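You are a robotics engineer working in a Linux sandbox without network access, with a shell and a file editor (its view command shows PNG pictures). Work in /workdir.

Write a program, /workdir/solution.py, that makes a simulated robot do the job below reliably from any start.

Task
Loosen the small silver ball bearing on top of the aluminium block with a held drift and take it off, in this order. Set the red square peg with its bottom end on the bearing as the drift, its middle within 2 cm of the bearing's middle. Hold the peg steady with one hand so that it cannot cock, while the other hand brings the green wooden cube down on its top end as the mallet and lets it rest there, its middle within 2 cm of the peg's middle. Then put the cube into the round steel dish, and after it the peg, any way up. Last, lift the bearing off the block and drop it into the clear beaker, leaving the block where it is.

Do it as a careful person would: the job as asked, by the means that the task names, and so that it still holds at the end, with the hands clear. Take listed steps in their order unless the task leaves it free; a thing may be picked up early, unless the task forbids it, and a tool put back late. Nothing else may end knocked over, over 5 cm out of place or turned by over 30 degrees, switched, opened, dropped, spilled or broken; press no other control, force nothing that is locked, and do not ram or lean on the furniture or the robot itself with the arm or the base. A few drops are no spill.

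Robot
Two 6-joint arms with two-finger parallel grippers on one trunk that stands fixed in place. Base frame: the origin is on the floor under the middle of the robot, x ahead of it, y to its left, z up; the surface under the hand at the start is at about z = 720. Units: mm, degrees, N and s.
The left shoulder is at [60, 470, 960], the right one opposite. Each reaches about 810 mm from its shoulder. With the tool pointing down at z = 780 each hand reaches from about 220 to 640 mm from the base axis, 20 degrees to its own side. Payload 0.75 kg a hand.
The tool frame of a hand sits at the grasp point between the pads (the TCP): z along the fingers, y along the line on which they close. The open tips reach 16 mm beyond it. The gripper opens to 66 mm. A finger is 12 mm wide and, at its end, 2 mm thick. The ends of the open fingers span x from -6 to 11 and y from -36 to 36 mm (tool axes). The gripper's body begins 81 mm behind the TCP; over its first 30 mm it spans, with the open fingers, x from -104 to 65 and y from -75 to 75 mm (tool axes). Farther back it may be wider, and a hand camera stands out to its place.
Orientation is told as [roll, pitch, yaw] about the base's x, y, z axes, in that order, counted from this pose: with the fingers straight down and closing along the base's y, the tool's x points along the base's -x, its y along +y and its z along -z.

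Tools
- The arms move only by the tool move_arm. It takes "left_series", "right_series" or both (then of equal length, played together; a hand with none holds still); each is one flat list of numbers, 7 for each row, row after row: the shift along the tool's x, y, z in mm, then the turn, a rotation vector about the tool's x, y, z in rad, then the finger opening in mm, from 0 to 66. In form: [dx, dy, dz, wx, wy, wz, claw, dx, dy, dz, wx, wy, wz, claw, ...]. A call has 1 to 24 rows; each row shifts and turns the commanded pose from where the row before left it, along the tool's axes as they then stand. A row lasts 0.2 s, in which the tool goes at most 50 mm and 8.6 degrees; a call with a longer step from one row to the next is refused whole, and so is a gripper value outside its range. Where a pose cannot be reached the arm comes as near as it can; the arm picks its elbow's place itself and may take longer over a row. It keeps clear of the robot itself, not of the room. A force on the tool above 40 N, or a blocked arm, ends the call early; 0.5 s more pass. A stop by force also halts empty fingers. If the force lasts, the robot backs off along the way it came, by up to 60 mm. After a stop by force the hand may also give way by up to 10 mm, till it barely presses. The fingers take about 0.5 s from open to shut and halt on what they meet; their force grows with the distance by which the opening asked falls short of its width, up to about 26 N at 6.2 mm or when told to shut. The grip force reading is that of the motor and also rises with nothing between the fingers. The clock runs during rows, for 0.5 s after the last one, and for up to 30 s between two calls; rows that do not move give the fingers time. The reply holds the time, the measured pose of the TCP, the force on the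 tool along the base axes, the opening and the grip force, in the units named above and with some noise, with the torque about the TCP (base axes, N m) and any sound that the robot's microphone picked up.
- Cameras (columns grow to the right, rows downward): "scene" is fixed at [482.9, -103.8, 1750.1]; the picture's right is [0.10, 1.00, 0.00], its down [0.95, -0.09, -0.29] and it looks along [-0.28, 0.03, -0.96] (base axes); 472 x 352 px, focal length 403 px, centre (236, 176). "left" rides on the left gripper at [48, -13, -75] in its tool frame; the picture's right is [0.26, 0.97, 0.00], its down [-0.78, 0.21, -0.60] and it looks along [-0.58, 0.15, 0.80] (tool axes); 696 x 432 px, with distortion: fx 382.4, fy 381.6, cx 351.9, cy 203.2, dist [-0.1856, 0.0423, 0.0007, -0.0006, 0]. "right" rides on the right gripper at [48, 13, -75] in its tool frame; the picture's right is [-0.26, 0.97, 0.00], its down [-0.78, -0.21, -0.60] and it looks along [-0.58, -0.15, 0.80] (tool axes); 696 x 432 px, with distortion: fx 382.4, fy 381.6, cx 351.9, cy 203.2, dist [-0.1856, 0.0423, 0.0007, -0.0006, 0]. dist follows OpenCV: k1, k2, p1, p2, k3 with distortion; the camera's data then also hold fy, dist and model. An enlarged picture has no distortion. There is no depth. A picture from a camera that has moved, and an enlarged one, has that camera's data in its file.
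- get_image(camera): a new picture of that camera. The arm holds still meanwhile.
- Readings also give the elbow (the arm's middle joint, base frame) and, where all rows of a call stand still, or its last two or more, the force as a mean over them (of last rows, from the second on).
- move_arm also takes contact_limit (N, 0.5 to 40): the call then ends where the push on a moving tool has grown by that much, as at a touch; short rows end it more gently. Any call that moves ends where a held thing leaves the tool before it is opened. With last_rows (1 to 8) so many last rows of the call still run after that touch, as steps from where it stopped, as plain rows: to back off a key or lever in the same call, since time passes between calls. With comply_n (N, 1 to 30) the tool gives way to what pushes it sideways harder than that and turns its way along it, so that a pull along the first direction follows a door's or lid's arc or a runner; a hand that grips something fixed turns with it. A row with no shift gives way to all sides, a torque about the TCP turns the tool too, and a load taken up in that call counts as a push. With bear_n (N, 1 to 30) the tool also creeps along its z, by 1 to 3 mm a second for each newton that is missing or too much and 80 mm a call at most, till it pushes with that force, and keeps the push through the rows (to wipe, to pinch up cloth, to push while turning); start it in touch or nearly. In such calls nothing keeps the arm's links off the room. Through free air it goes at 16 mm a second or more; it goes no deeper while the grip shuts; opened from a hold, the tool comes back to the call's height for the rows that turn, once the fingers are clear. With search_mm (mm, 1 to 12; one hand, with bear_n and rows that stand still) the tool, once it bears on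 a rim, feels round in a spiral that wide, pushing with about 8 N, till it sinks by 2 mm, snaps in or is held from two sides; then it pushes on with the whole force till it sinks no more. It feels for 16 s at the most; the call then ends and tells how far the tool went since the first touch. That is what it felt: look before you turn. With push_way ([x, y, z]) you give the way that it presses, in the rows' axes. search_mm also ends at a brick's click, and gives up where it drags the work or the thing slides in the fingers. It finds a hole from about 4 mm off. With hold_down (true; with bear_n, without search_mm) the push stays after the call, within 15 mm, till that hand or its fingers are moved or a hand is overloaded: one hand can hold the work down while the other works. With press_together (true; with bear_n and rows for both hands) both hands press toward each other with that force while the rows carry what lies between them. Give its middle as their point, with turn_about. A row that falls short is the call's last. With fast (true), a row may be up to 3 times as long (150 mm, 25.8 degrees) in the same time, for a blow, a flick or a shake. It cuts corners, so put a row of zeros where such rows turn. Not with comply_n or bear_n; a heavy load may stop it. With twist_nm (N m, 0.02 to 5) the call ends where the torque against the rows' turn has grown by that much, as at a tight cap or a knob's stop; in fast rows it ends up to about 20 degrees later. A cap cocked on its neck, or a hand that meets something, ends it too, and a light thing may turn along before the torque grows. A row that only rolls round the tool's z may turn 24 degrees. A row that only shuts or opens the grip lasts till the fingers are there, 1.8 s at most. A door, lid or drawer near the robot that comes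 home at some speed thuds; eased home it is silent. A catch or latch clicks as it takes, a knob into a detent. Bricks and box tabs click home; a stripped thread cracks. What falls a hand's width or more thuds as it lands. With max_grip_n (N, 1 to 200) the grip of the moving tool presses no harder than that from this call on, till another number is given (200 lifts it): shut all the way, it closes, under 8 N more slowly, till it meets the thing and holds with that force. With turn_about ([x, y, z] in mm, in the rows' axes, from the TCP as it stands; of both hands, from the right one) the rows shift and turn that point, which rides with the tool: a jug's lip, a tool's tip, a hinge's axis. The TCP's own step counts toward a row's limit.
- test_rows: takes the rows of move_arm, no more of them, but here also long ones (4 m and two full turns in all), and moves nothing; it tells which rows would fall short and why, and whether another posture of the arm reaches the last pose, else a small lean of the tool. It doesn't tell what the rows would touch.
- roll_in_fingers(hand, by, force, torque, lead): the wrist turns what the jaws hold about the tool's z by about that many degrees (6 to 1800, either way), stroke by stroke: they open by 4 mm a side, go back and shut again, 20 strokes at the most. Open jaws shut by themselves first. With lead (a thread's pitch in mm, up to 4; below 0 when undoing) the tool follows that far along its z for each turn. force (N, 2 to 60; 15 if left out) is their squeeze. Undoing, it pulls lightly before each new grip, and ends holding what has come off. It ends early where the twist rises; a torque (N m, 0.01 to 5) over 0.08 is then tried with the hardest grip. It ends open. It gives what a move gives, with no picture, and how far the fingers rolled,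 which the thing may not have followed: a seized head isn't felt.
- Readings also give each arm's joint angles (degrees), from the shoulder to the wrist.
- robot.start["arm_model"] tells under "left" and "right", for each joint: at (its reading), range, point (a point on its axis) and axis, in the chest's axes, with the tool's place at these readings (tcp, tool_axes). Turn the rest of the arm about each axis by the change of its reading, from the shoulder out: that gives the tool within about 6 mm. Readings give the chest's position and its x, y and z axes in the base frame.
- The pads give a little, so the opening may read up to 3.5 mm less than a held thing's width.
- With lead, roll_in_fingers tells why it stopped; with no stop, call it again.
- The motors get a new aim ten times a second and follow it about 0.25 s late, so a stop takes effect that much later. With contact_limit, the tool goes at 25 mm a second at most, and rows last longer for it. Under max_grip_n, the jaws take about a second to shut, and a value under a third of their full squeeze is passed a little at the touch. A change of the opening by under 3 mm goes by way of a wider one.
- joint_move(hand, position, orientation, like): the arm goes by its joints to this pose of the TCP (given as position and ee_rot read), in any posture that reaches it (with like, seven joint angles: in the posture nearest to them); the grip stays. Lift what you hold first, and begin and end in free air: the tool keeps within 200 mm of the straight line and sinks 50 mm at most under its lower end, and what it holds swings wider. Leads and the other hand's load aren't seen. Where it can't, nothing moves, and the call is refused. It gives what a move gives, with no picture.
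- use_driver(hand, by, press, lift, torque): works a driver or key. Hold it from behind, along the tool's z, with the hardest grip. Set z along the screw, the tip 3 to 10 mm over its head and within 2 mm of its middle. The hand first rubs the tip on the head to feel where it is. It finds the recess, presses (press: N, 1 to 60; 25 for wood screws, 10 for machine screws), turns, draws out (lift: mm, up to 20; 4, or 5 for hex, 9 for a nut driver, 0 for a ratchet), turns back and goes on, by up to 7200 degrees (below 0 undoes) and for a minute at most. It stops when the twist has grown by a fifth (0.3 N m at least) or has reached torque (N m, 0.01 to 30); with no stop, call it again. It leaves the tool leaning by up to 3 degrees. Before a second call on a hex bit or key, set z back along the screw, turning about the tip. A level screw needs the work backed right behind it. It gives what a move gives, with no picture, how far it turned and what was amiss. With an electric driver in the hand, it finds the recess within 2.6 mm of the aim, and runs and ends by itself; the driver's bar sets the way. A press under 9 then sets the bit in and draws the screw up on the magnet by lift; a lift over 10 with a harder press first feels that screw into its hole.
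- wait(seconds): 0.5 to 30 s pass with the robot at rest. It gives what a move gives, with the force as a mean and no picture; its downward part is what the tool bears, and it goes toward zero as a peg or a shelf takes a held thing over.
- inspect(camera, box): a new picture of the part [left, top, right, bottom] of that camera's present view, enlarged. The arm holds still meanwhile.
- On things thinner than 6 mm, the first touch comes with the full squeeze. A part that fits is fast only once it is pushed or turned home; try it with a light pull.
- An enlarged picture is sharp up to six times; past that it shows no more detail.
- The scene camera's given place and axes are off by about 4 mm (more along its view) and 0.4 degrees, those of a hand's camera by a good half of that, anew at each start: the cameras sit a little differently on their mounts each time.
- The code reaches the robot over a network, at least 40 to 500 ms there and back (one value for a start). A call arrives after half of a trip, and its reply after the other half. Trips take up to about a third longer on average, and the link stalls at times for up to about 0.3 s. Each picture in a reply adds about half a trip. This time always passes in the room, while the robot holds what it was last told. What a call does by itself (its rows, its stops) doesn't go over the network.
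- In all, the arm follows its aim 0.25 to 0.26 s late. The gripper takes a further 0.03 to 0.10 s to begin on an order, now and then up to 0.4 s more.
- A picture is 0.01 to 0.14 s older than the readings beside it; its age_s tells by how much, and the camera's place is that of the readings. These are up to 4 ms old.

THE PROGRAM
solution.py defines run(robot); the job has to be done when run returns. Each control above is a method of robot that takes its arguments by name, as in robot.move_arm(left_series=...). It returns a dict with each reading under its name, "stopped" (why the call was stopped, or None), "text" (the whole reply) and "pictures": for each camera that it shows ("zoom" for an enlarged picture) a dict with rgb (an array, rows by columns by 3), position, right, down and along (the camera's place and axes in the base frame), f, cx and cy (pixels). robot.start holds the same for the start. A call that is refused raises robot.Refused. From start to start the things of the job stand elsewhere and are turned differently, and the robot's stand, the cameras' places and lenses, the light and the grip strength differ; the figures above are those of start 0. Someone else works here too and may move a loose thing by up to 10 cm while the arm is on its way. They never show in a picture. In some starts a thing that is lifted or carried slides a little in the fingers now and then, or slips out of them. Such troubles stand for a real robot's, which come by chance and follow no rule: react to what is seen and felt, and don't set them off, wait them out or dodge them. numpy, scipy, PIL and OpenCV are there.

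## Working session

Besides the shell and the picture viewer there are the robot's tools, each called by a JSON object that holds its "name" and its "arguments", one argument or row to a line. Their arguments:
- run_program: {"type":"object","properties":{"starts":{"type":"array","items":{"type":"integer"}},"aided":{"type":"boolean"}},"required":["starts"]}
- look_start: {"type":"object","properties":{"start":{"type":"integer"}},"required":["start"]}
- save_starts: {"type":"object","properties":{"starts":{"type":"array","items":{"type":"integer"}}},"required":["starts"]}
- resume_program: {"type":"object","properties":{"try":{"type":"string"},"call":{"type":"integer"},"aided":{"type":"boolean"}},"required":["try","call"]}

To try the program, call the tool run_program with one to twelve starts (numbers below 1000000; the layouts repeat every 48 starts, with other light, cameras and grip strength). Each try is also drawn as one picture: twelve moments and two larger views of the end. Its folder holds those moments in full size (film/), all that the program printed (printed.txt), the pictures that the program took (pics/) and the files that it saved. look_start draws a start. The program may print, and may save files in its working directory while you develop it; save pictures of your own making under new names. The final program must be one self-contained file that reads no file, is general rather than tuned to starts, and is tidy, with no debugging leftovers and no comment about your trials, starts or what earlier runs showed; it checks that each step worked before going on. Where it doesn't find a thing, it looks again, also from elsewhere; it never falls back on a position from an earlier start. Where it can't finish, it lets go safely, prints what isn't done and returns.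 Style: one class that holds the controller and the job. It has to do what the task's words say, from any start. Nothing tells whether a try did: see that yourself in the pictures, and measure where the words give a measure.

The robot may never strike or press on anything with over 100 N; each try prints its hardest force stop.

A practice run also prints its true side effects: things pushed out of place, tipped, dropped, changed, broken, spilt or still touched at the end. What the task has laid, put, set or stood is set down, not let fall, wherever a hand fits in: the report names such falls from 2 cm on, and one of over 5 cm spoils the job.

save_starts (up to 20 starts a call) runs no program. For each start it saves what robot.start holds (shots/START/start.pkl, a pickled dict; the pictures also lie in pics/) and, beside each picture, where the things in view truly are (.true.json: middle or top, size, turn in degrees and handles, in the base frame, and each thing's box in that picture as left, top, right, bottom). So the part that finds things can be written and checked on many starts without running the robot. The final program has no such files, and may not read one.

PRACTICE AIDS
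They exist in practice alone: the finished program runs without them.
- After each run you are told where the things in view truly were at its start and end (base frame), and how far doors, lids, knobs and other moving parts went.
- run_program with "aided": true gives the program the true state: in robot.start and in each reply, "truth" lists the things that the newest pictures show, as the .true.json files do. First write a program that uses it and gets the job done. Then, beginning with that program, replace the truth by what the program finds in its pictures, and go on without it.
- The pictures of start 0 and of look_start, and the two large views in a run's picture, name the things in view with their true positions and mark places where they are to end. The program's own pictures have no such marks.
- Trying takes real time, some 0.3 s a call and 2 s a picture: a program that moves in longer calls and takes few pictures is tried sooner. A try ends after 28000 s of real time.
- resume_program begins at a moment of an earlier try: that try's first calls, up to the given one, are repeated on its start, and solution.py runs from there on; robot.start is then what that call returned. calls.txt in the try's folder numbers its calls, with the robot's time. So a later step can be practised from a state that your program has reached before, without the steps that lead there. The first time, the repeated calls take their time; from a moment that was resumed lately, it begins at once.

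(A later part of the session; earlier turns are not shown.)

View /workdir/dev/m.png

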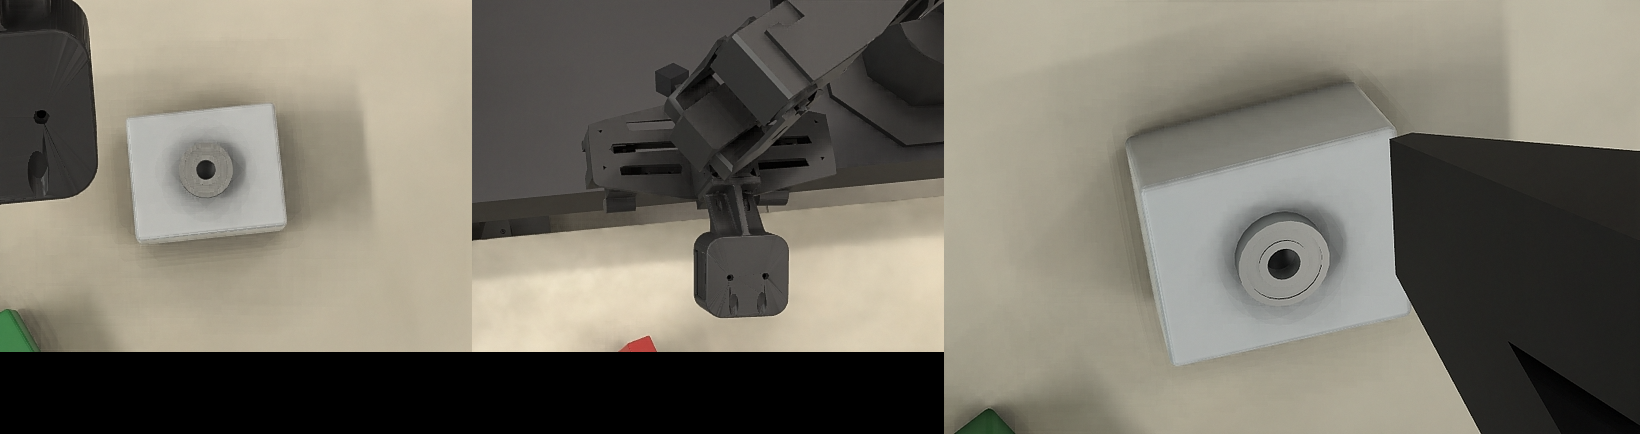

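```bash
cd /workdir; cat > dev/core.py <<'E'
import numpy as np, cv2, pickle
from scipy.spatial.transform import Rotation as Rot
R0=np.diag([-1.,1,-1])
def rx(a): return Rot.from_euler('x',a,degrees=True).as_matrix()
def ry(a): return Rot.from_euler('y',a,degrees=True).as_matrix()
def rz(a): return Rot.from_euler('z',a,degrees=True).as_matrix()
def pose(p,R):
    T=np.eye(4);T[:3,:3]=R;T[:3,3]=p;return T
def inv(T): return pose(-T[:3,:3].T@T[:3,3],T[:3,:3].T)
def tool_rot(az,tilt,flip=False):
    R=rz(az)@ry(-tilt)@R0
    return R@rz(180) if flip else R
def read_pose(r,h):
    return pose(r[h+'_position'],Rot.from_euler('xyz',r[h+'_ee_rot'],degrees=True).as_matrix()@R0)
def ee_rot(R): return Rot.from_matrix(R@R0.T).as_euler('xyz',degrees=True)
def read_q(r,h): return np.array(r[h+'_joint angles'])[[0,1,3,4,5,6]]
L1,L2,L3,BEND=305.94,300.,199.8,11.31
LIM=np.array([[-175,175],[-104,70],[2,178],[-175,175],[-105,126],[-175,175.]])
def side(h): return -1 if h=='left' else 1
def shoulder(h): return np.array([60,-470*side(h),960.])
def fk(h,q):
    s=side(h); A=rz(s*q[0]); e=shoulder(h)+A@ry(q[1]+BEND)@[0,0,L1]
    F=A@ry(q[1]+q[2]); w=e+F@[0,0,L2]
    R=F@rz(s*q[3])@ry(q[4])@rz(s*q[5])
    return pose(w+R@[0,0,L3],R)
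def ik(h,T,branch=1):
    s=side(h); w=T[:3,3]-L3*T[:3,2]-shoulder(h)
    az=np.degrees(np.arctan2(w[1],w[0])); r=np.hypot(w[0],w[1]); d=np.linalg.norm(w)
    c=(d*d-L1*L1-L2*L2)/(2*L1*L2)
    if abs(c)>1: return None
    b=np.arccos(c); a=np.arctan2(r,w[2])-np.arctan2(L2*np.sin(b),L1+L2*c)
    a,b=np.degrees([a,b]); M=(rz(az)@ry(a+b)).T@T[:3,:3]
    q5=branch*np.degrees(np.arccos(np.clip(M[2,2],-1,1)))
    q4=np.degrees(np.arctan2(branch*M[1,2],branch*M[0,2])); q6=np.degrees(np.arctan2(branch*M[2,1],-branch*M[2,0]))
    return np.array([s*az,a-BEND,b+BEND,s*q4,q5,s*q6])
class Cam:
    def __init__(s,p):
        s.rgb=p.get('rgb'); s.R=np.array([p['right'],p['down'],p['along']],float).T
        u,_,v=np.linalg.svd(s.R); s.R=u@v
        s.p=np.array(p['position'],float); s.f=np.array([p['f'],p.get('fy',p['f'])]); s.c=np.array([p['cx'],p['cy']])
        s.dist=np.array(p.get('dist',[0]*5),float)
    def project(s,X,T=None):
        R,p=(s.R,s.p) if T is None else (T[:3,:3],T[:3,3])
        c=(np.asarray(X,float)-p)@R; x=c[...,0]/c[...,2]; y=c[...,1]/c[...,2]; k=s.dist; r=x*x+y*y
        g=1+k[0]*r+k[1]*r*r
        return np.stack([x*g+2*k[2]*x*y+k[3]*(r+2*x*x), y*g+k[2]*(r+2*y*y)+2*k[3]*x*y],-1)*s.f+s.c
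class Rig:
    def __init__(s,robot):
        s.r=robot; s.last=robot.start; s.cmd={h:read_pose(s.last,h) for h in('left','right')}; s.claw={'left':66,'right':66}; s.log=[]
    def note(s,tag,r):
        if 'left_position' in r: s.last=r
        s.log.append(dict(tag=tag,cmd={h:T.copy() for h,T in s.cmd.items()},reply=r)); return r
    def jm(s,h,T):
        r=s.r.joint_move(hand=h,position=T[:3,3].tolist(),orientation=ee_rot(T[:3,:3]).tolist()); s.cmd[h]=T.copy(); return s.note('jm',r)
    def follow(s,h,Ts,**kw):
        rows=[]
        for T in Ts:
            D=inv(s.cmd[h])@T; rows.append([*D[:3,3],*Rot.from_matrix(D[:3,:3]).as_rotvec(),s.claw[h]]); s.cmd[h]=T.copy()
        for i in range(0,len(rows),24):
            r=s.r.move_arm(**{h+'_series':[float(v) for row in rows[i:i+24] for v in row]},**kw)
            if r['stopped']: print('stopped',r['stopped'])
        return s.note('move',r)
    def line(s,h,T,step=30,**kw):
        A=s.cmd[h]; w=Rot.from_matrix(A[:3,:3].T@T[:3,:3]).as_rotvec(); d=T[:3,3]-A[:3,3]
        n=int(max(1,np.ceil(np.linalg.norm(d)/step),np.ceil(np.linalg.norm(w)/0.12)))
        return s.follow(h,[pose(A[:3,3]+d*k/n,A[:3,:3]@Rot.from_rotvec(w*k/n).as_matrix()) for k in range(1,n+1)],**kw)
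    def jline(s,h,T):
        a,b=ik(h,s.cmd[h]),ik(h,T); n=int(np.abs(b-a).max()/3)+1
        while True:
            Ts=[fk(h,a+(b-a)*k/n) for k in range(n+1)]
            Ds=[inv(A)@B for A,B in zip(Ts,Ts[1:])]
            if max(np.linalg.norm(D[:3,3]) for D in Ds)<40 and max(Rot.from_matrix(D[:3,:3]).magnitude() for D in Ds)<0.14: break
            n+=2
        return s.follow(h,Ts[1:])
    def pic(s,c,tag='pic'): return s.note(tag,s.r.get_image(camera=c))
    def zoom(s,c,box,tag='zoom'): return s.note(tag,s.r.inspect(camera=c,box=[int(v) for v in box]))
    def save(s): pickle.dump(s.log,open('log.pkl','wb'))
E
python3 - <<'E'
import sys; sys.path.insert(0,'/workdir/dev')
from core import *
np.set_printoptions(precision=2,suppress=True)
for s in (0,7,33):
    d=pickle.load(open(f'/workdir/shots/{s}/start.pkl','rb'))
    for h in('left','right'):
        q=np.array(d['arm_model'][h]['at'])[[0,1,3,4,5,6]]
        print(fk(h,q)[:3,3],d[h+'_position'],ik(h,read_pose(d,h))-q)
for az,t in [(-90,90),(-70,80),(-20,90)]:
    print(ik('left',pose([450,0,900],tool_rot(az,t))))
print(ik('left',pose([450,0,900],tool_rot(-90,90)@rz(90))),ik('left',pose([450,0,900],tool_rot(-90,90)@rz(-90))))
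E
cat > solution.py <<'E'
import sys; sys.path.insert(0,'/workdir/dev')
from core import *
def run(robot):
    g=Rig(robot)
    g.jm('right',pose([300,-450,1000],tool_rot(0,0)))
    g.jm('left',pose([400,150,1000],tool_rot(-45,0)))
    sc=Cam(robot.start['pictures']['scene'])
    for roll in (0,90):
        for claw in (66,22):
            g.claw['left']=claw
            T=pose([480,-60,980],tool_rot(-90,90)@rz(-roll))
            print(ik('left',T))
            r=g.jline('left',T); r=g.line('left',T)
            print(r['left_position'],r['left_ee_rot'],read_q(r,'left'))
            for back,w in((100,75),(30,35)):
                u=sc.project(T[:3,3]-back*T[:3,2])
                g.zoom('scene',[u[0]-w,u[1]-w*.74,u[0]+w,u[1]+w*.74])
            g.pic('left')
    g.pic('scene'); g.pic('right')
    g.save()
E
```

```text
[ 267.39  112.59 1073.69] [267.2, 112.7, 1073.7] [ 0.03 -0.04  0.05 -0.04 -0.01  0.05]
[ 322.87 -145.24 1025.13] [322.6, -145.6, 1025.2] [ 0.02 -0.13  0.17 -0.05 -0.1   0.06]
[ 312.21  167.87 1107.86] [312.0, 168.2, 1107.9] [ 0.01 -0.16  0.2  -0.04 -0.15  0.03]
[ 395.71 -470.61 1036.36] [395.3, -470.4, 1036.5] [ 0.01 -0.13  0.12  0.04 -0.07  0.04]
[ 306.11  739.39 1066.97] [306.1, 739.2, 1067.0] [ 0.   -0.02  0.01  0.03  0.02  0.09]
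[ 271.66 -101.24 1070.63] [271.7, -101.6, 1070.6] [-0.   -0.08  0.11 -0.06 -0.05 -0.  ]
[  34.72   48.45   87.08  116.31   66.49 -141.1 ]
[  41.46   37.99  100.54  138.58   45.33 -153.59]
[  63.27   45.27   94.35 -128.98   61.85  149.76]
[ 34.72  48.45  87.08 116.31  66.49 128.9 ] [ 34.72  48.45  87.08 116.31  66.49 -51.1 ]
```

{"name": "run_program", "arguments": {
  "starts": [0],
  "aided": true
}}

```text
start 0: the program ran to its end; ended at 26 s after 26 calls; force stops 0; side effects: none; picture: runs/005_start0/film.png
truly, at the start (base frame, mm): square peg middle [329.0, 151.0, 757.0], turned -165.0 degrees; ball bearing middle [420.0, -100.0, 769.0], turned -90.0 degrees; wooden cube middle [492.0, -194.0, 740.0], turned -63.0 degrees; steel parts dish middle [346.0, -297.0, 741.0], turned -156.0 degrees; lab beaker middle [265.0, -49.0, 767.0], turned -141.0 degrees; aluminium block middle [420.0, -100.0, 743.0], turned -90.0 degrees
truly, at the end (base frame, mm): square peg middle [329.0, 151.0, 757.0], turned -165.0 degrees; ball bearing middle [420.0, -100.0, 769.0], turned -90.0 degrees; wooden cube middle [492.0, -194.0, 740.0], turned -63.0 degrees; steel parts dish middle [346.0, -297.0, 741.0], turned -156.0 degrees; lab beaker middle [265.0, -49.0, 767.0], turned -141.0 degrees; aluminium block middle [420.0, -100.0, 743.0], turned -90.0 degrees; computer mouse middle [720.0, -190.0, 739.0], turned -98.0 degrees; keyboard middle [700.0, 140.0, 733.0], turned -87.0 degrees; monitor middle [895.0, 80.0, 900.0], turned -90.0 degrees
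[  38.17409211   48.76771473   67.46607639  109.16354925   56.33113979
 -122.08175959]
[477.2, -59.1, 968.5] [-39.1, -88.2, -51.4] [  38.2   49.3   67.9  108.    56.3 -121.1]
[  38.17409211   48.76771473   67.46607639  109.16354925   56.33113979
 -122.08175959]
[478.5, -59.4, 969.0] [-37.4, -88.5, -52.8] [  38.2   49.4   67.8  108.3   56.2 -121.4]
[ 38.17409211  48.76771473  67.46607639 109.16354925  56.33113979
 -32.08175959]
[479.2, -59.5, 968.7] [-89.2, 0.4, -0.1] [ 38.2  49.6  67.6 108.9  56.4 -32.4]
[ 38.17409211  48.76771473  67.46607639 109.16354925  56.33113979
 -32.08175959]
[479.3, -59.5, 968.5] [-89.2, 0.5, -0.1] [ 38.2  49.6  67.6 108.9  56.4 -32.3]
```

```bash
cd /workdir; ls runs/005_start0 runs/005_start0/pics | tr '\n' ' '; cat > dev/mont.py <<'E'
import sys
from PIL import Image, ImageDraw
def mont(files,out,cols=3,w=696,h=434):
    rows=(len(files)+cols-1)//cols
    W=Image.new('RGB',(w*cols,h*rows))
    for i,f in enumerate(files):
        im=Image.open(f) if isinstance(f,str) else Image.fromarray(f)
        k=min(w/im.width,h/im.height); im=im.resize((int(im.width*k),int(im.height*k)),Image.LANCZOS)
        if isinstance(f,str): ImageDraw.Draw(im).text((3,3),'/'.join(f.split('/')[-3::2]),fill=(255,255,0))
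        W.paste(im,(w*(i%cols),h*(i//cols)))
    W.save(out)
if __name__=='__main__':
    cols=int(sys.argv[1]); k=float(sys.argv[2])
    mont(sys.argv[3:],'/workdir/dev/m.png',cols,int(696*k),int(434*k))
E
python3 dev/mont.py 3 0.8 $(ls runs/005_start0/pics/*.png | tail -n +4)
```

```text
runs/005_start0: calls.txt film film.png log.pkl pics printed.txt solution.py  runs/005_start0/pics: 000_left.json 000_left.png 000_right.json 000_right.png 000_scene.json 000_scene.png 007_zoom.json 007_zoom.png 008_zoom.json 008_zoom.png 009_left.json 009_left.png 013_zoom.json 013_zoom.png 014_zoom.json 014_zoom.png 015_left.json 015_left.png 020_zoom.json 020_zoom.png 021_zoom.json 021_zoom.png 022_left.json 022_left.png 025_zoom.json 025_zoom.png 026_zoom.json 026_zoom.png 027_left.json 027_left.png 028_scene.json 028_scene.png 029_right.json 029_right.png 
```

View /workdir/dev/m.png

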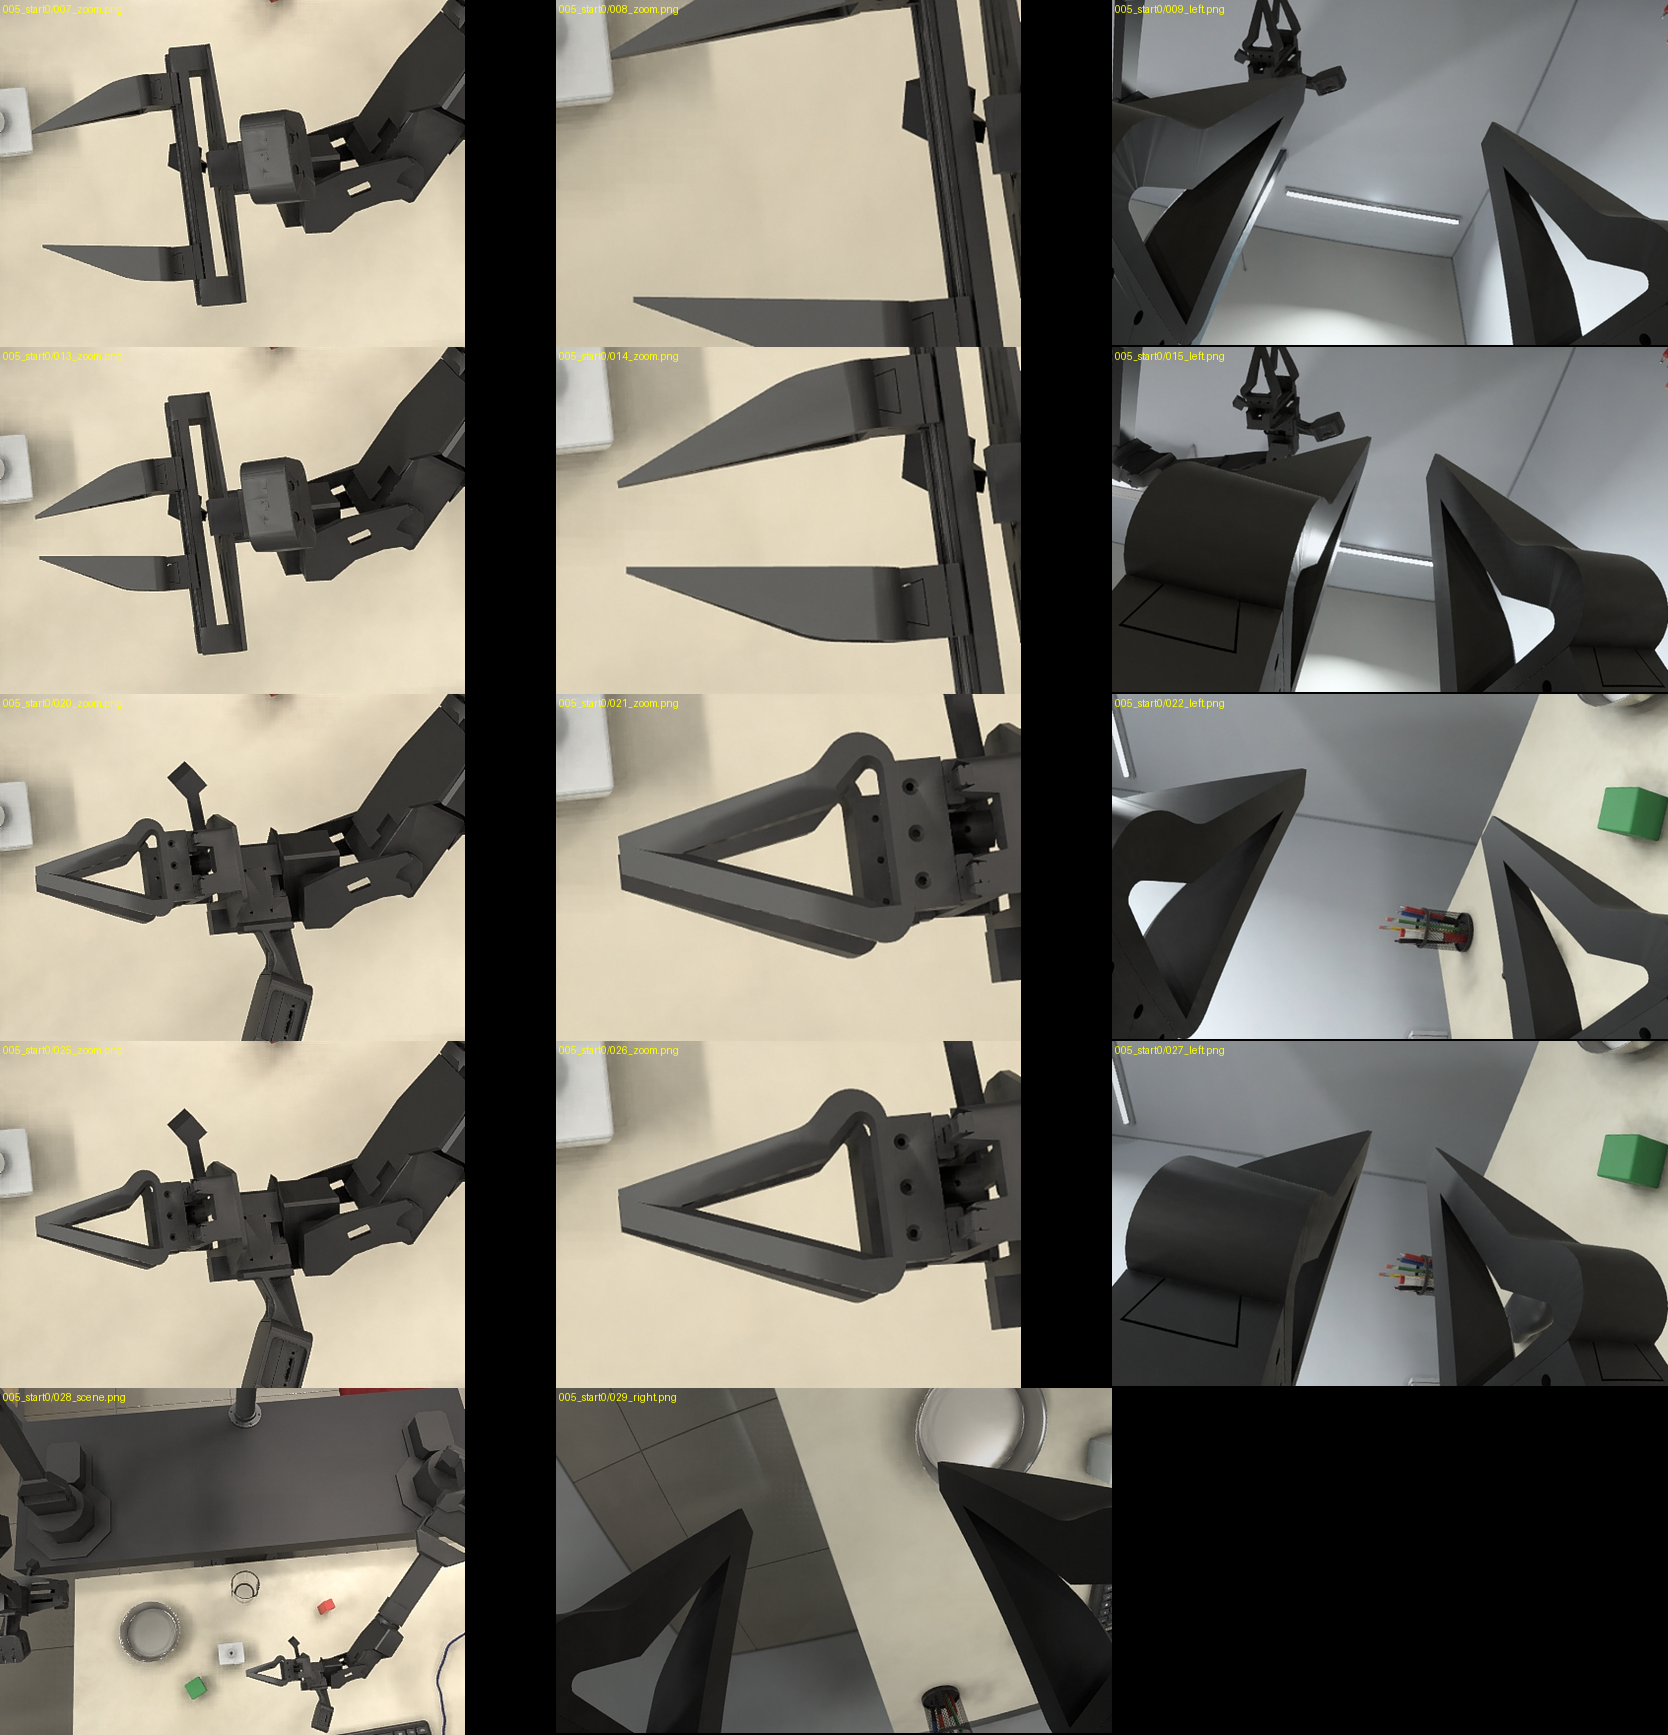

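```bash
cd /workdir; cat > dev/rect.py <<'E'
import sys; sys.path.insert(0,'/workdir/dev')
from core import *
L=pickle.load(open('runs/005_start0/log.pkl','rb'))
out=[];T=None
for e in L:
    r=e['reply']
    if 'left_position' in r: T=read_pose(r,'left')
    if e['tag']=='zoom': out.append((T,Cam(r['pictures']['zoom'])))
ims=[]
for k,ax in((0,1),(2,1),(4,0)):
    T,c=out[k]; S=3
    z,a=np.meshgrid(np.arange(-260,30,1/S),np.arange(-130,100,1/S))
    P=np.zeros(z.shape+(3,)); P[...,2]=z; P[...,ax]=a
    u=c.project(P@T[:3,:3].T+T[:3,3]).astype(np.float32)
    im=cv2.remap(c.rgb,u[...,0],u[...,1],cv2.INTER_CUBIC); im=(255*(im/255)**.6).astype(np.uint8)
    for v in range(-260,30,20):
        cv2.line(im,((v+260)*S,0),((v+260)*S,999),(0,120,255),1); cv2.putText(im,str(v),((v+260)*S+2,12),0,.4,(255,0,0))
    for v in range(-120,100,20):
        cv2.line(im,(0,(v+130)*S),(999,(v+130)*S),(0,120,255),1); cv2.putText(im,str(v),(2,(v+130)*S-2),0,.4,(255,0,0))
    ims.append(im)
cv2.imwrite('dev/m.png',np.hstack([ims[0],ims[2]])[...,::-1])
E
python3 dev/rect.py
```

```text
(no output)
```

View /workdir/dev/m.png

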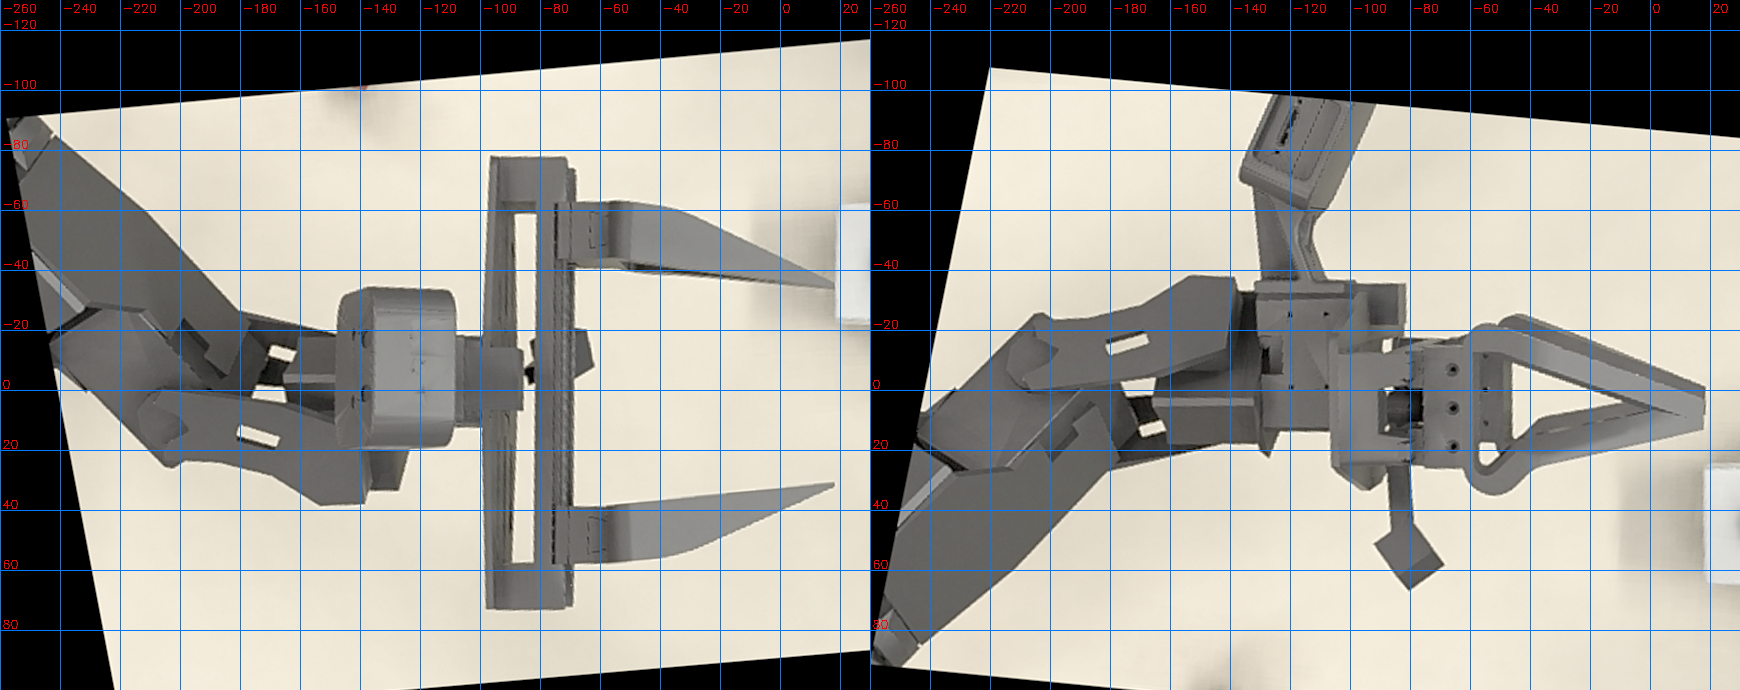

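```bash
cd /workdir; cat > solution.py <<'E'
import sys; sys.path.insert(0,'/workdir/dev')
from core import *
def ok(h,T):
    q=ik(h,T)
    return q is not None and (q>LIM[:,0]+6).all() and (q<LIM[:,1]-6).all() and q[4]>15 and q[2]>30
def run(robot):
    g=Rig(robot); rng=np.random.default_rng(int(robot.start['left_position'][0]*10))
    park={'right':pose([330,-520,1050],tool_rot(0,0)),'left':pose([330,520,1050],tool_rot(0,0))}
    for h in park: g.jm(h,park[h])
    r=g.pic('scene'); sc=Cam(r['pictures']['scene']); tr={t['name']:t for t in r['truth']}
    for n in ['square peg','wooden cube','aluminium block','steel parts dish','lab beaker']:
        u=sc.project(tr[n]['centre']); w=50 if 'dish' in n else 39
        u=np.clip(u,[w,w*.75],[472-w,352-w*.75])
        g.zoom('scene',[u[0]-w,u[1]-w*.74,u[0]+w,u[1]+w*.74],n)
    for h in('left','right'):
        names=['aluminium block']*6+(['square peg','lab beaker'] if h=='left' else ['wooden cube','steel parts dish'])*2
        Tc=inv(read_pose(robot.start,h))@pose(Cam(robot.start['pictures'][h]).p,Cam(robot.start['pictures'][h]).R)
        for k,n in enumerate(names):
            c=np.array(tr[n]['centre']); d=c-shoulder(h); rad=np.degrees(np.arctan2(d[1],d[0]))
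            for _ in range(2000):
                R=tool_rot(rad+rng.uniform(-45,45),rng.uniform(0,55))
                pc=Tc[:3,:3]@(np.array([0,-.3,1])*rng.uniform(170,300))+Tc[:3,3]
                T=pose(c-R@pc,R)
                if ok(h,T) and 855<T[2,3] and T[0,3]>260 and (T@[0,0,-200,1])[0]>230: break
            else: continue
            up=pose(g.cmd[h][:3,3]+[0,0,40],g.cmd[h][:3,:3])
            if ok(h,up): g.line(h,up)
            g.jline(h,T); g.note('w',robot.wait(seconds=0.5)); g.pic(h,n)
            if k in (0,3):
                for d in ([0,0,20],[15,0,0],[-15,0,0],[0,15,0],[0,-15,0],[0,0,-20]):
                    T2=pose(g.cmd[h][:3,3]+d,R)
                    if ok(h,T2): g.line(h,T2); g.note('w',robot.wait(seconds=0.5)); g.pic(h,n)
        g.line(h,pose(g.cmd[h][:3,3]+[0,0,30],g.cmd[h][:3,:3])); g.jline(h,park[h])
    g.save()
E
```

```text
(no output)
```

{"name": "run_program", "arguments": {
  "starts": [0,1,2],
  "aided": true
}}

```text
start 0: the program crashed; ended at 4 s after 5 calls; force stops 0; side effects: none; picture: runs/006_start0/film.png
truly, at the start (base frame, mm): square peg middle [329.0, 151.0, 757.0], turned -165.0 degrees; ball bearing middle [420.0, -100.0, 769.0], turned -90.0 degrees; wooden cube middle [492.0, -194.0, 740.0], turned -63.0 degrees; steel parts dish middle [346.0, -297.0, 741.0], turned -156.0 degrees; lab beaker middle [265.0, -49.0, 767.0], turned -141.0 degrees; aluminium block middle [420.0, -100.0, 743.0], turned -90.0 degrees
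truly, at the end (base frame, mm): square peg middle [329.0, 151.0, 757.0], turned -165.0 degrees; ball bearing middle [420.0, -100.0, 769.0], turned -90.0 degrees; wooden cube middle [492.0, -194.0, 740.0], turned -63.0 degrees; steel parts dish middle [346.0, -297.0, 741.0], turned -156.0 degrees; lab beaker middle [265.0, -49.0, 767.0], turned -141.0 degrees; computer tower middle [460.0, 762.0, 888.0], turned -90.0 degrees; video lead middle [616.0, 407.0, 755.0]
Traceback (most recent call last):
  File "solution.py", line 12, in run
    u=sc.project(tr[n]['centre']); w=50 if 'dish' in n else 39
                 ~~^^^
KeyError: 'aluminium block'

start 1: the program crashed; ended at 5 s after 5 calls; force stops 0; side effects: none; picture: runs/006_start1/film.png
truly, at the start (base frame, mm): square peg middle [529.0, 158.0, 757.0], turned -50.0 degrees; ball bearing middle [470.0, 0.0, 769.0], turned -90.0 degrees; wooden cube middle [573.0, -292.0, 740.0], turned 77.0 degrees; steel parts dish middle [308.0, -146.0, 741.0], turned -101.0 degrees; lab beaker middle [349.0, 30.0, 767.0], turned -145.0 degrees; aluminium block middle [470.0, 0.0, 743.0], turned -90.0 degrees
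truly, at the end (base frame, mm): square peg middle [529.0, 158.0, 757.0], turned -50.0 degrees; ball bearing middle [470.0, 0.0, 769.0], turned -90.0 degrees; wooden cube middle [573.0, -292.0, 740.0], turned 77.0 degrees; steel parts dish middle [308.0, -146.0, 741.0], turned -101.0 degrees; lab beaker middle [349.0, 30.0, 767.0], turned -145.0 degrees; computer tower middle [510.0, 862.0, 888.0], turned -90.0 degrees; video lead middle [666.0, 508.0, 755.0]
Traceback (most recent call last):
  File "solution.py", line 12, in run
    u=sc.project(tr[n]['centre']); w=50 if 'dish' in n else 39
                 ~~^^^
KeyError: 'aluminium block'

start 2: the program crashed; ended at 5 s after 5 calls; force stops 0; side effects: none; picture: runs/006_start2/film.png
truly, at the start (base frame, mm): square peg middle [363.0, 132.0, 757.0], turned 96.0 degrees; ball bearing middle [420.0, -50.0, 769.0], turned -90.0 degrees; wooden cube middle [484.0, -209.0, 740.0], turned -62.0 degrees; steel parts dish middle [276.0, -253.0, 741.0], turned -17.0 degrees; lab beaker middle [246.0, 59.0, 767.0], turned -18.0 degrees; aluminium block middle [420.0, -50.0, 743.0], turned -90.0 degrees
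truly, at the end (base frame, mm): square peg middle [363.0, 132.0, 757.0], turned 96.0 degrees; ball bearing middle [420.0, -50.0, 769.0], turned -90.0 degrees; wooden cube middle [484.0, -209.0, 740.0], turned -62.0 degrees; steel parts dish middle [276.0, -253.0, 741.0], turned -17.0 degrees; lab beaker middle [246.0, 59.0, 767.0], turned -18.0 degrees; computer tower middle [460.0, 812.0, 888.0], turned -90.0 degrees; video lead middle [616.0, 458.0, 755.0]
Traceback (most recent call last):
  File "solution.py", line 12, in run
    u=sc.project(tr[n]['centre']); w=50 if 'dish' in n else 39
                 ~~^^^
KeyError: 'aluminium block'
```

```bash
cd /workdir; cp solution.py dev/collect1.py; sed -i "s/tr={t\['name'\]:t for t in r\['truth'\]}/tr={t['name']:t for t in robot.start['truth']+r['truth']}; print([t['name'] for t in r['truth']],[t['name'] for t in robot.start['truth']])/" solution.py; python3 dev/mont.py 3 0.8 $(ls runs/006_start0/pics/*.png | tail -n +4)
```

```text
(no output)
```

View /workdir/dev/m.png

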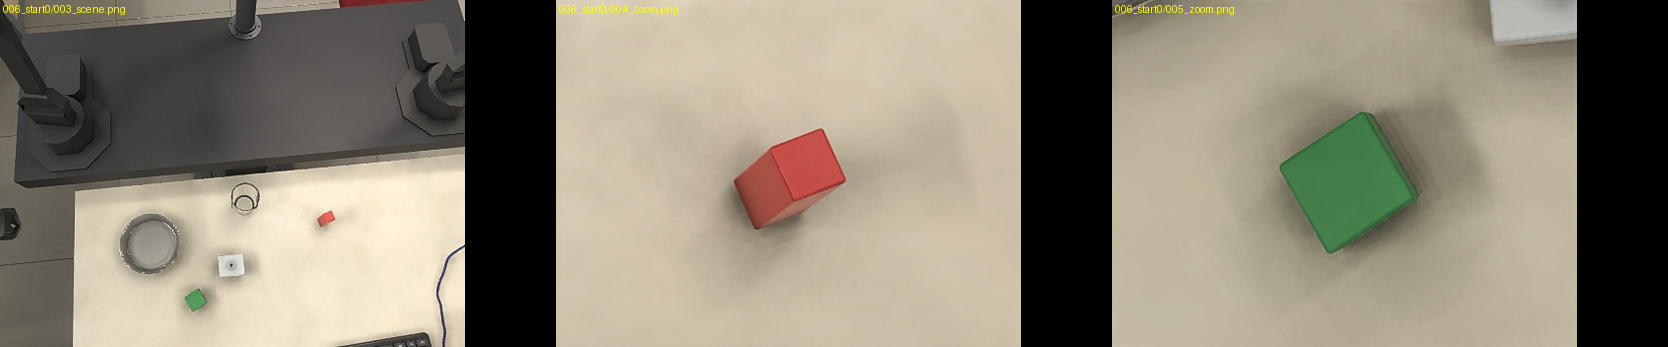

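{"name": "run_program", "arguments": {
  "starts": [0],
  "aided": true
}}

```text
start 0: the program ran to its end; ended at 172 s after 165 calls; force stops 0; side effects: none; picture: runs/007_start0/film.png
truly, at the start (base frame, mm): square peg middle [329.0, 151.0, 757.0], turned -165.0 degrees; ball bearing middle [420.0, -100.0, 769.0], turned -90.0 degrees; wooden cube middle [492.0, -194.0, 740.0], turned -63.0 degrees; steel parts dish middle [346.0, -297.0, 741.0], turned -156.0 degrees; lab beaker middle [265.0, -49.0, 767.0], turned -141.0 degrees; aluminium block middle [420.0, -100.0, 743.0], turned -90.0 degrees
truly, at the end (base frame, mm): square peg middle [329.0, 151.0, 757.0], turned -165.0 degrees; ball bearing middle [420.0, -100.0, 769.0], turned -90.0 degrees; wooden cube middle [492.0, -194.0, 740.0], turned -63.0 degrees; steel parts dish middle [346.0, -297.0, 741.0], turned -156.0 degrees; lab beaker middle [265.0, -49.0, 767.0], turned -141.0 degrees; video lead middle [616.0, 407.0, 755.0]
['square peg', 'ball bearing', 'wooden cube', 'steel parts dish', 'lab beaker', 'computer tower', 'video lead'] ['square peg', 'ball bearing', 'wooden cube', 'steel parts dish', 'lab beaker', 'aluminium block']
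```

{"name": "run_program", "arguments": {
  "starts": [1,2,7,16,33],
  "aided": true
}}

```text
start 1: the program ran to its end; ended at 231 s after 172 calls; force stops 0; side effects: none; picture: runs/008_start1/film.png
truly, at the start (base frame, mm): square peg middle [529.0, 158.0, 757.0], turned -50.0 degrees; ball bearing middle [470.0, 0.0, 769.0], turned -90.0 degrees; wooden cube middle [573.0, -292.0, 740.0], turned 77.0 degrees; steel parts dish middle [308.0, -146.0, 741.0], turned -101.0 degrees; lab beaker middle [349.0, 30.0, 767.0], turned -145.0 degrees; aluminium block middle [470.0, 0.0, 743.0], turned -90.0 degrees
truly, at the end (base frame, mm): square peg middle [529.0, 158.0, 757.0], turned -50.0 degrees; ball bearing middle [470.0, 0.0, 769.0], turned -90.0 degrees; wooden cube middle [573.0, -292.0, 740.0], turned 77.0 degrees; steel parts dish middle [308.0, -146.0, 741.0], turned -101.0 degrees; lab beaker middle [349.0, 30.0, 767.0], turned -145.0 degrees
['square peg', 'ball bearing', 'wooden cube', 'steel parts dish', 'lab beaker', 'computer tower', 'video lead'] ['square peg', 'ball bearing', 'wooden cube', 'steel parts dish', 'lab beaker', 'aluminium block']

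start 2: the program ran to its end; ended at 229 s after 168 calls; force stops 0; side effects: none; picture: runs/008_start2/film.png
truly, at the start (base frame, mm): square peg middle [363.0, 132.0, 757.0], turned 96.0 degrees; ball bearing middle [420.0, -50.0, 769.0], turned -90.0 degrees; wooden cube middle [484.0, -209.0, 740.0], turned -62.0 degrees; steel parts dish middle [276.0, -253.0, 741.0], turned -17.0 degrees; lab beaker middle [246.0, 59.0, 767.0], turned -18.0 degrees; aluminium block middle [420.0, -50.0, 743.0], turned -90.0 degrees
truly, at the end (base frame, mm): square peg middle [363.0, 132.0, 757.0], turned 96.0 degrees; ball bearing middle [420.0, -50.0, 769.0], turned -90.0 degrees; wooden cube middle [484.0, -209.0, 740.0], turned -62.0 degrees; steel parts dish middle [276.0, -253.0, 741.0], turned -17.0 degrees; lab beaker middle [246.0, 59.0, 767.0], turned -18.0 degrees; computer tower middle [460.0, 812.0, 888.0], turned -90.0 degrees; video lead middle [616.0, 458.0, 755.0]
['square peg', 'ball bearing', 'wooden cube', 'steel parts dish', 'lab beaker', 'computer tower', 'video lead'] ['square peg', 'ball bearing', 'wooden cube', 'steel parts dish', 'lab beaker', 'aluminium block']

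start 7: the program ran to its end; ended at 271 s after 178 calls; force stops 0; side effects: none; picture: runs/008_start7/film.png
truly, at the start (base frame, mm): square peg middle [495.0, 132.0, 757.0], turned 99.0 degrees; ball bearing middle [370.0, -50.0, 769.0], turned -90.0 degrees; wooden cube middle [452.0, -83.0, 740.0], turned 49.0 degrees; steel parts dish middle [331.0, -254.0, 741.0], turned -40.0 degrees; lab beaker middle [216.0, 125.0, 767.0], turned 75.0 degrees; aluminium block middle [370.0, -50.0, 743.0], turned -90.0 degrees
truly, at the end (base frame, mm): square peg middle [495.0, 132.0, 757.0], turned 99.0 degrees; ball bearing middle [370.0, -50.0, 769.0], turned -90.0 degrees; wooden cube middle [452.0, -83.0, 740.0], turned 49.0 degrees; steel parts dish middle [331.0, -254.0, 741.0], turned -40.0 degrees; lab beaker middle [216.0, 125.0, 767.0], turned 75.0 degrees; video lead middle [566.0, 458.0, 755.0]
['square peg', 'ball bearing', 'wooden cube', 'steel parts dish', 'lab beaker', 'computer tower', 'video lead'] ['square peg', 'ball bearing', 'wooden cube', 'steel parts dish', 'lab beaker', 'aluminium block']

start 16: the program ran to its end; ended at 258 s after 169 calls; force stops 0; side effects: none; picture: runs/008_start16/film.png
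truly, at the start (base frame, mm): square peg middle [461.0, 189.0, 757.0], turned -127.0 degrees; ball bearing middle [420.0, 0.0, 769.0], turned -90.0 degrees; wooden cube middle [342.0, -149.0, 740.0], turned 157.0 degrees; steel parts dish middle [271.0, -278.0, 741.0], turned 90.0 degrees; lab beaker middle [318.0, 202.0, 767.0], turned -101.0 degrees; aluminium block middle [420.0, 0.0, 743.0], turned -90.0 degrees
truly, at the end (base frame, mm): square peg middle [461.0, 189.0, 757.0], turned -127.0 degrees; ball bearing middle [420.0, 0.0, 769.0], turned -90.0 degrees; wooden cube middle [342.0, -149.0, 740.0], turned 157.0 degrees; steel parts dish middle [271.0, -278.0, 741.0], turned 90.0 degrees; lab beaker middle [318.0, 202.0, 767.0], turned -101.0 degrees; video lead middle [616.0, 507.0, 755.0]
['square peg', 'ball bearing', 'wooden cube', 'steel parts dish', 'lab beaker', 'video lead', 'computer tower'] ['square peg', 'ball bearing', 'wooden cube', 'steel parts dish', 'lab beaker', 'aluminium block']

start 33: the program ran to its end; ended at 217 s after 173 calls; force stops 0; side effects: none; picture: runs/008_start33/film.png
truly, at the start (base frame, mm): square peg middle [613.0, 141.0, 757.0], turned 64.0 degrees; ball bearing middle [520.0, 50.0, 769.0], turned -90.0 degrees; wooden cube middle [572.0, -198.0, 740.0], turned -65.0 degrees; steel parts dish middle [347.0, -144.0, 741.0], turned 73.0 degrees; lab beaker middle [405.0, 164.0, 767.0], turned 135.0 degrees; log book middle [558.0, 910.0, 1060.0], turned -88.0 degrees; computer tower middle [560.0, 912.0, 888.0], turned -90.0 degrees; aluminium block middle [520.0, 50.0, 743.0], turned -90.0 degrees
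truly, at the end (base frame, mm): square peg middle [613.0, 141.0, 757.0], turned 64.0 degrees; ball bearing middle [520.0, 50.0, 769.0], turned -90.0 degrees; wooden cube middle [572.0, -198.0, 740.0], turned -65.0 degrees; steel parts dish middle [347.0, -144.0, 741.0], turned 73.0 degrees; lab beaker middle [405.0, 164.0, 767.0], turned 135.0 degrees
['square peg', 'ball bearing', 'wooden cube', 'steel parts dish', 'lab beaker'] ['square peg', 'ball bearing', 'wooden cube', 'steel parts dish', 'lab beaker', 'log book', 'computer tower', 'aluminium block']
```

```bash
cd /workdir; cp solution.py dev/collect1.py; python3 dev/mont.py 4 0.65 $(ls runs/007_start0/pics/*.png | tail -n +7 | awk 'NR<=3 || NR%3==0' | head -16)
```

```text
(no output)
```

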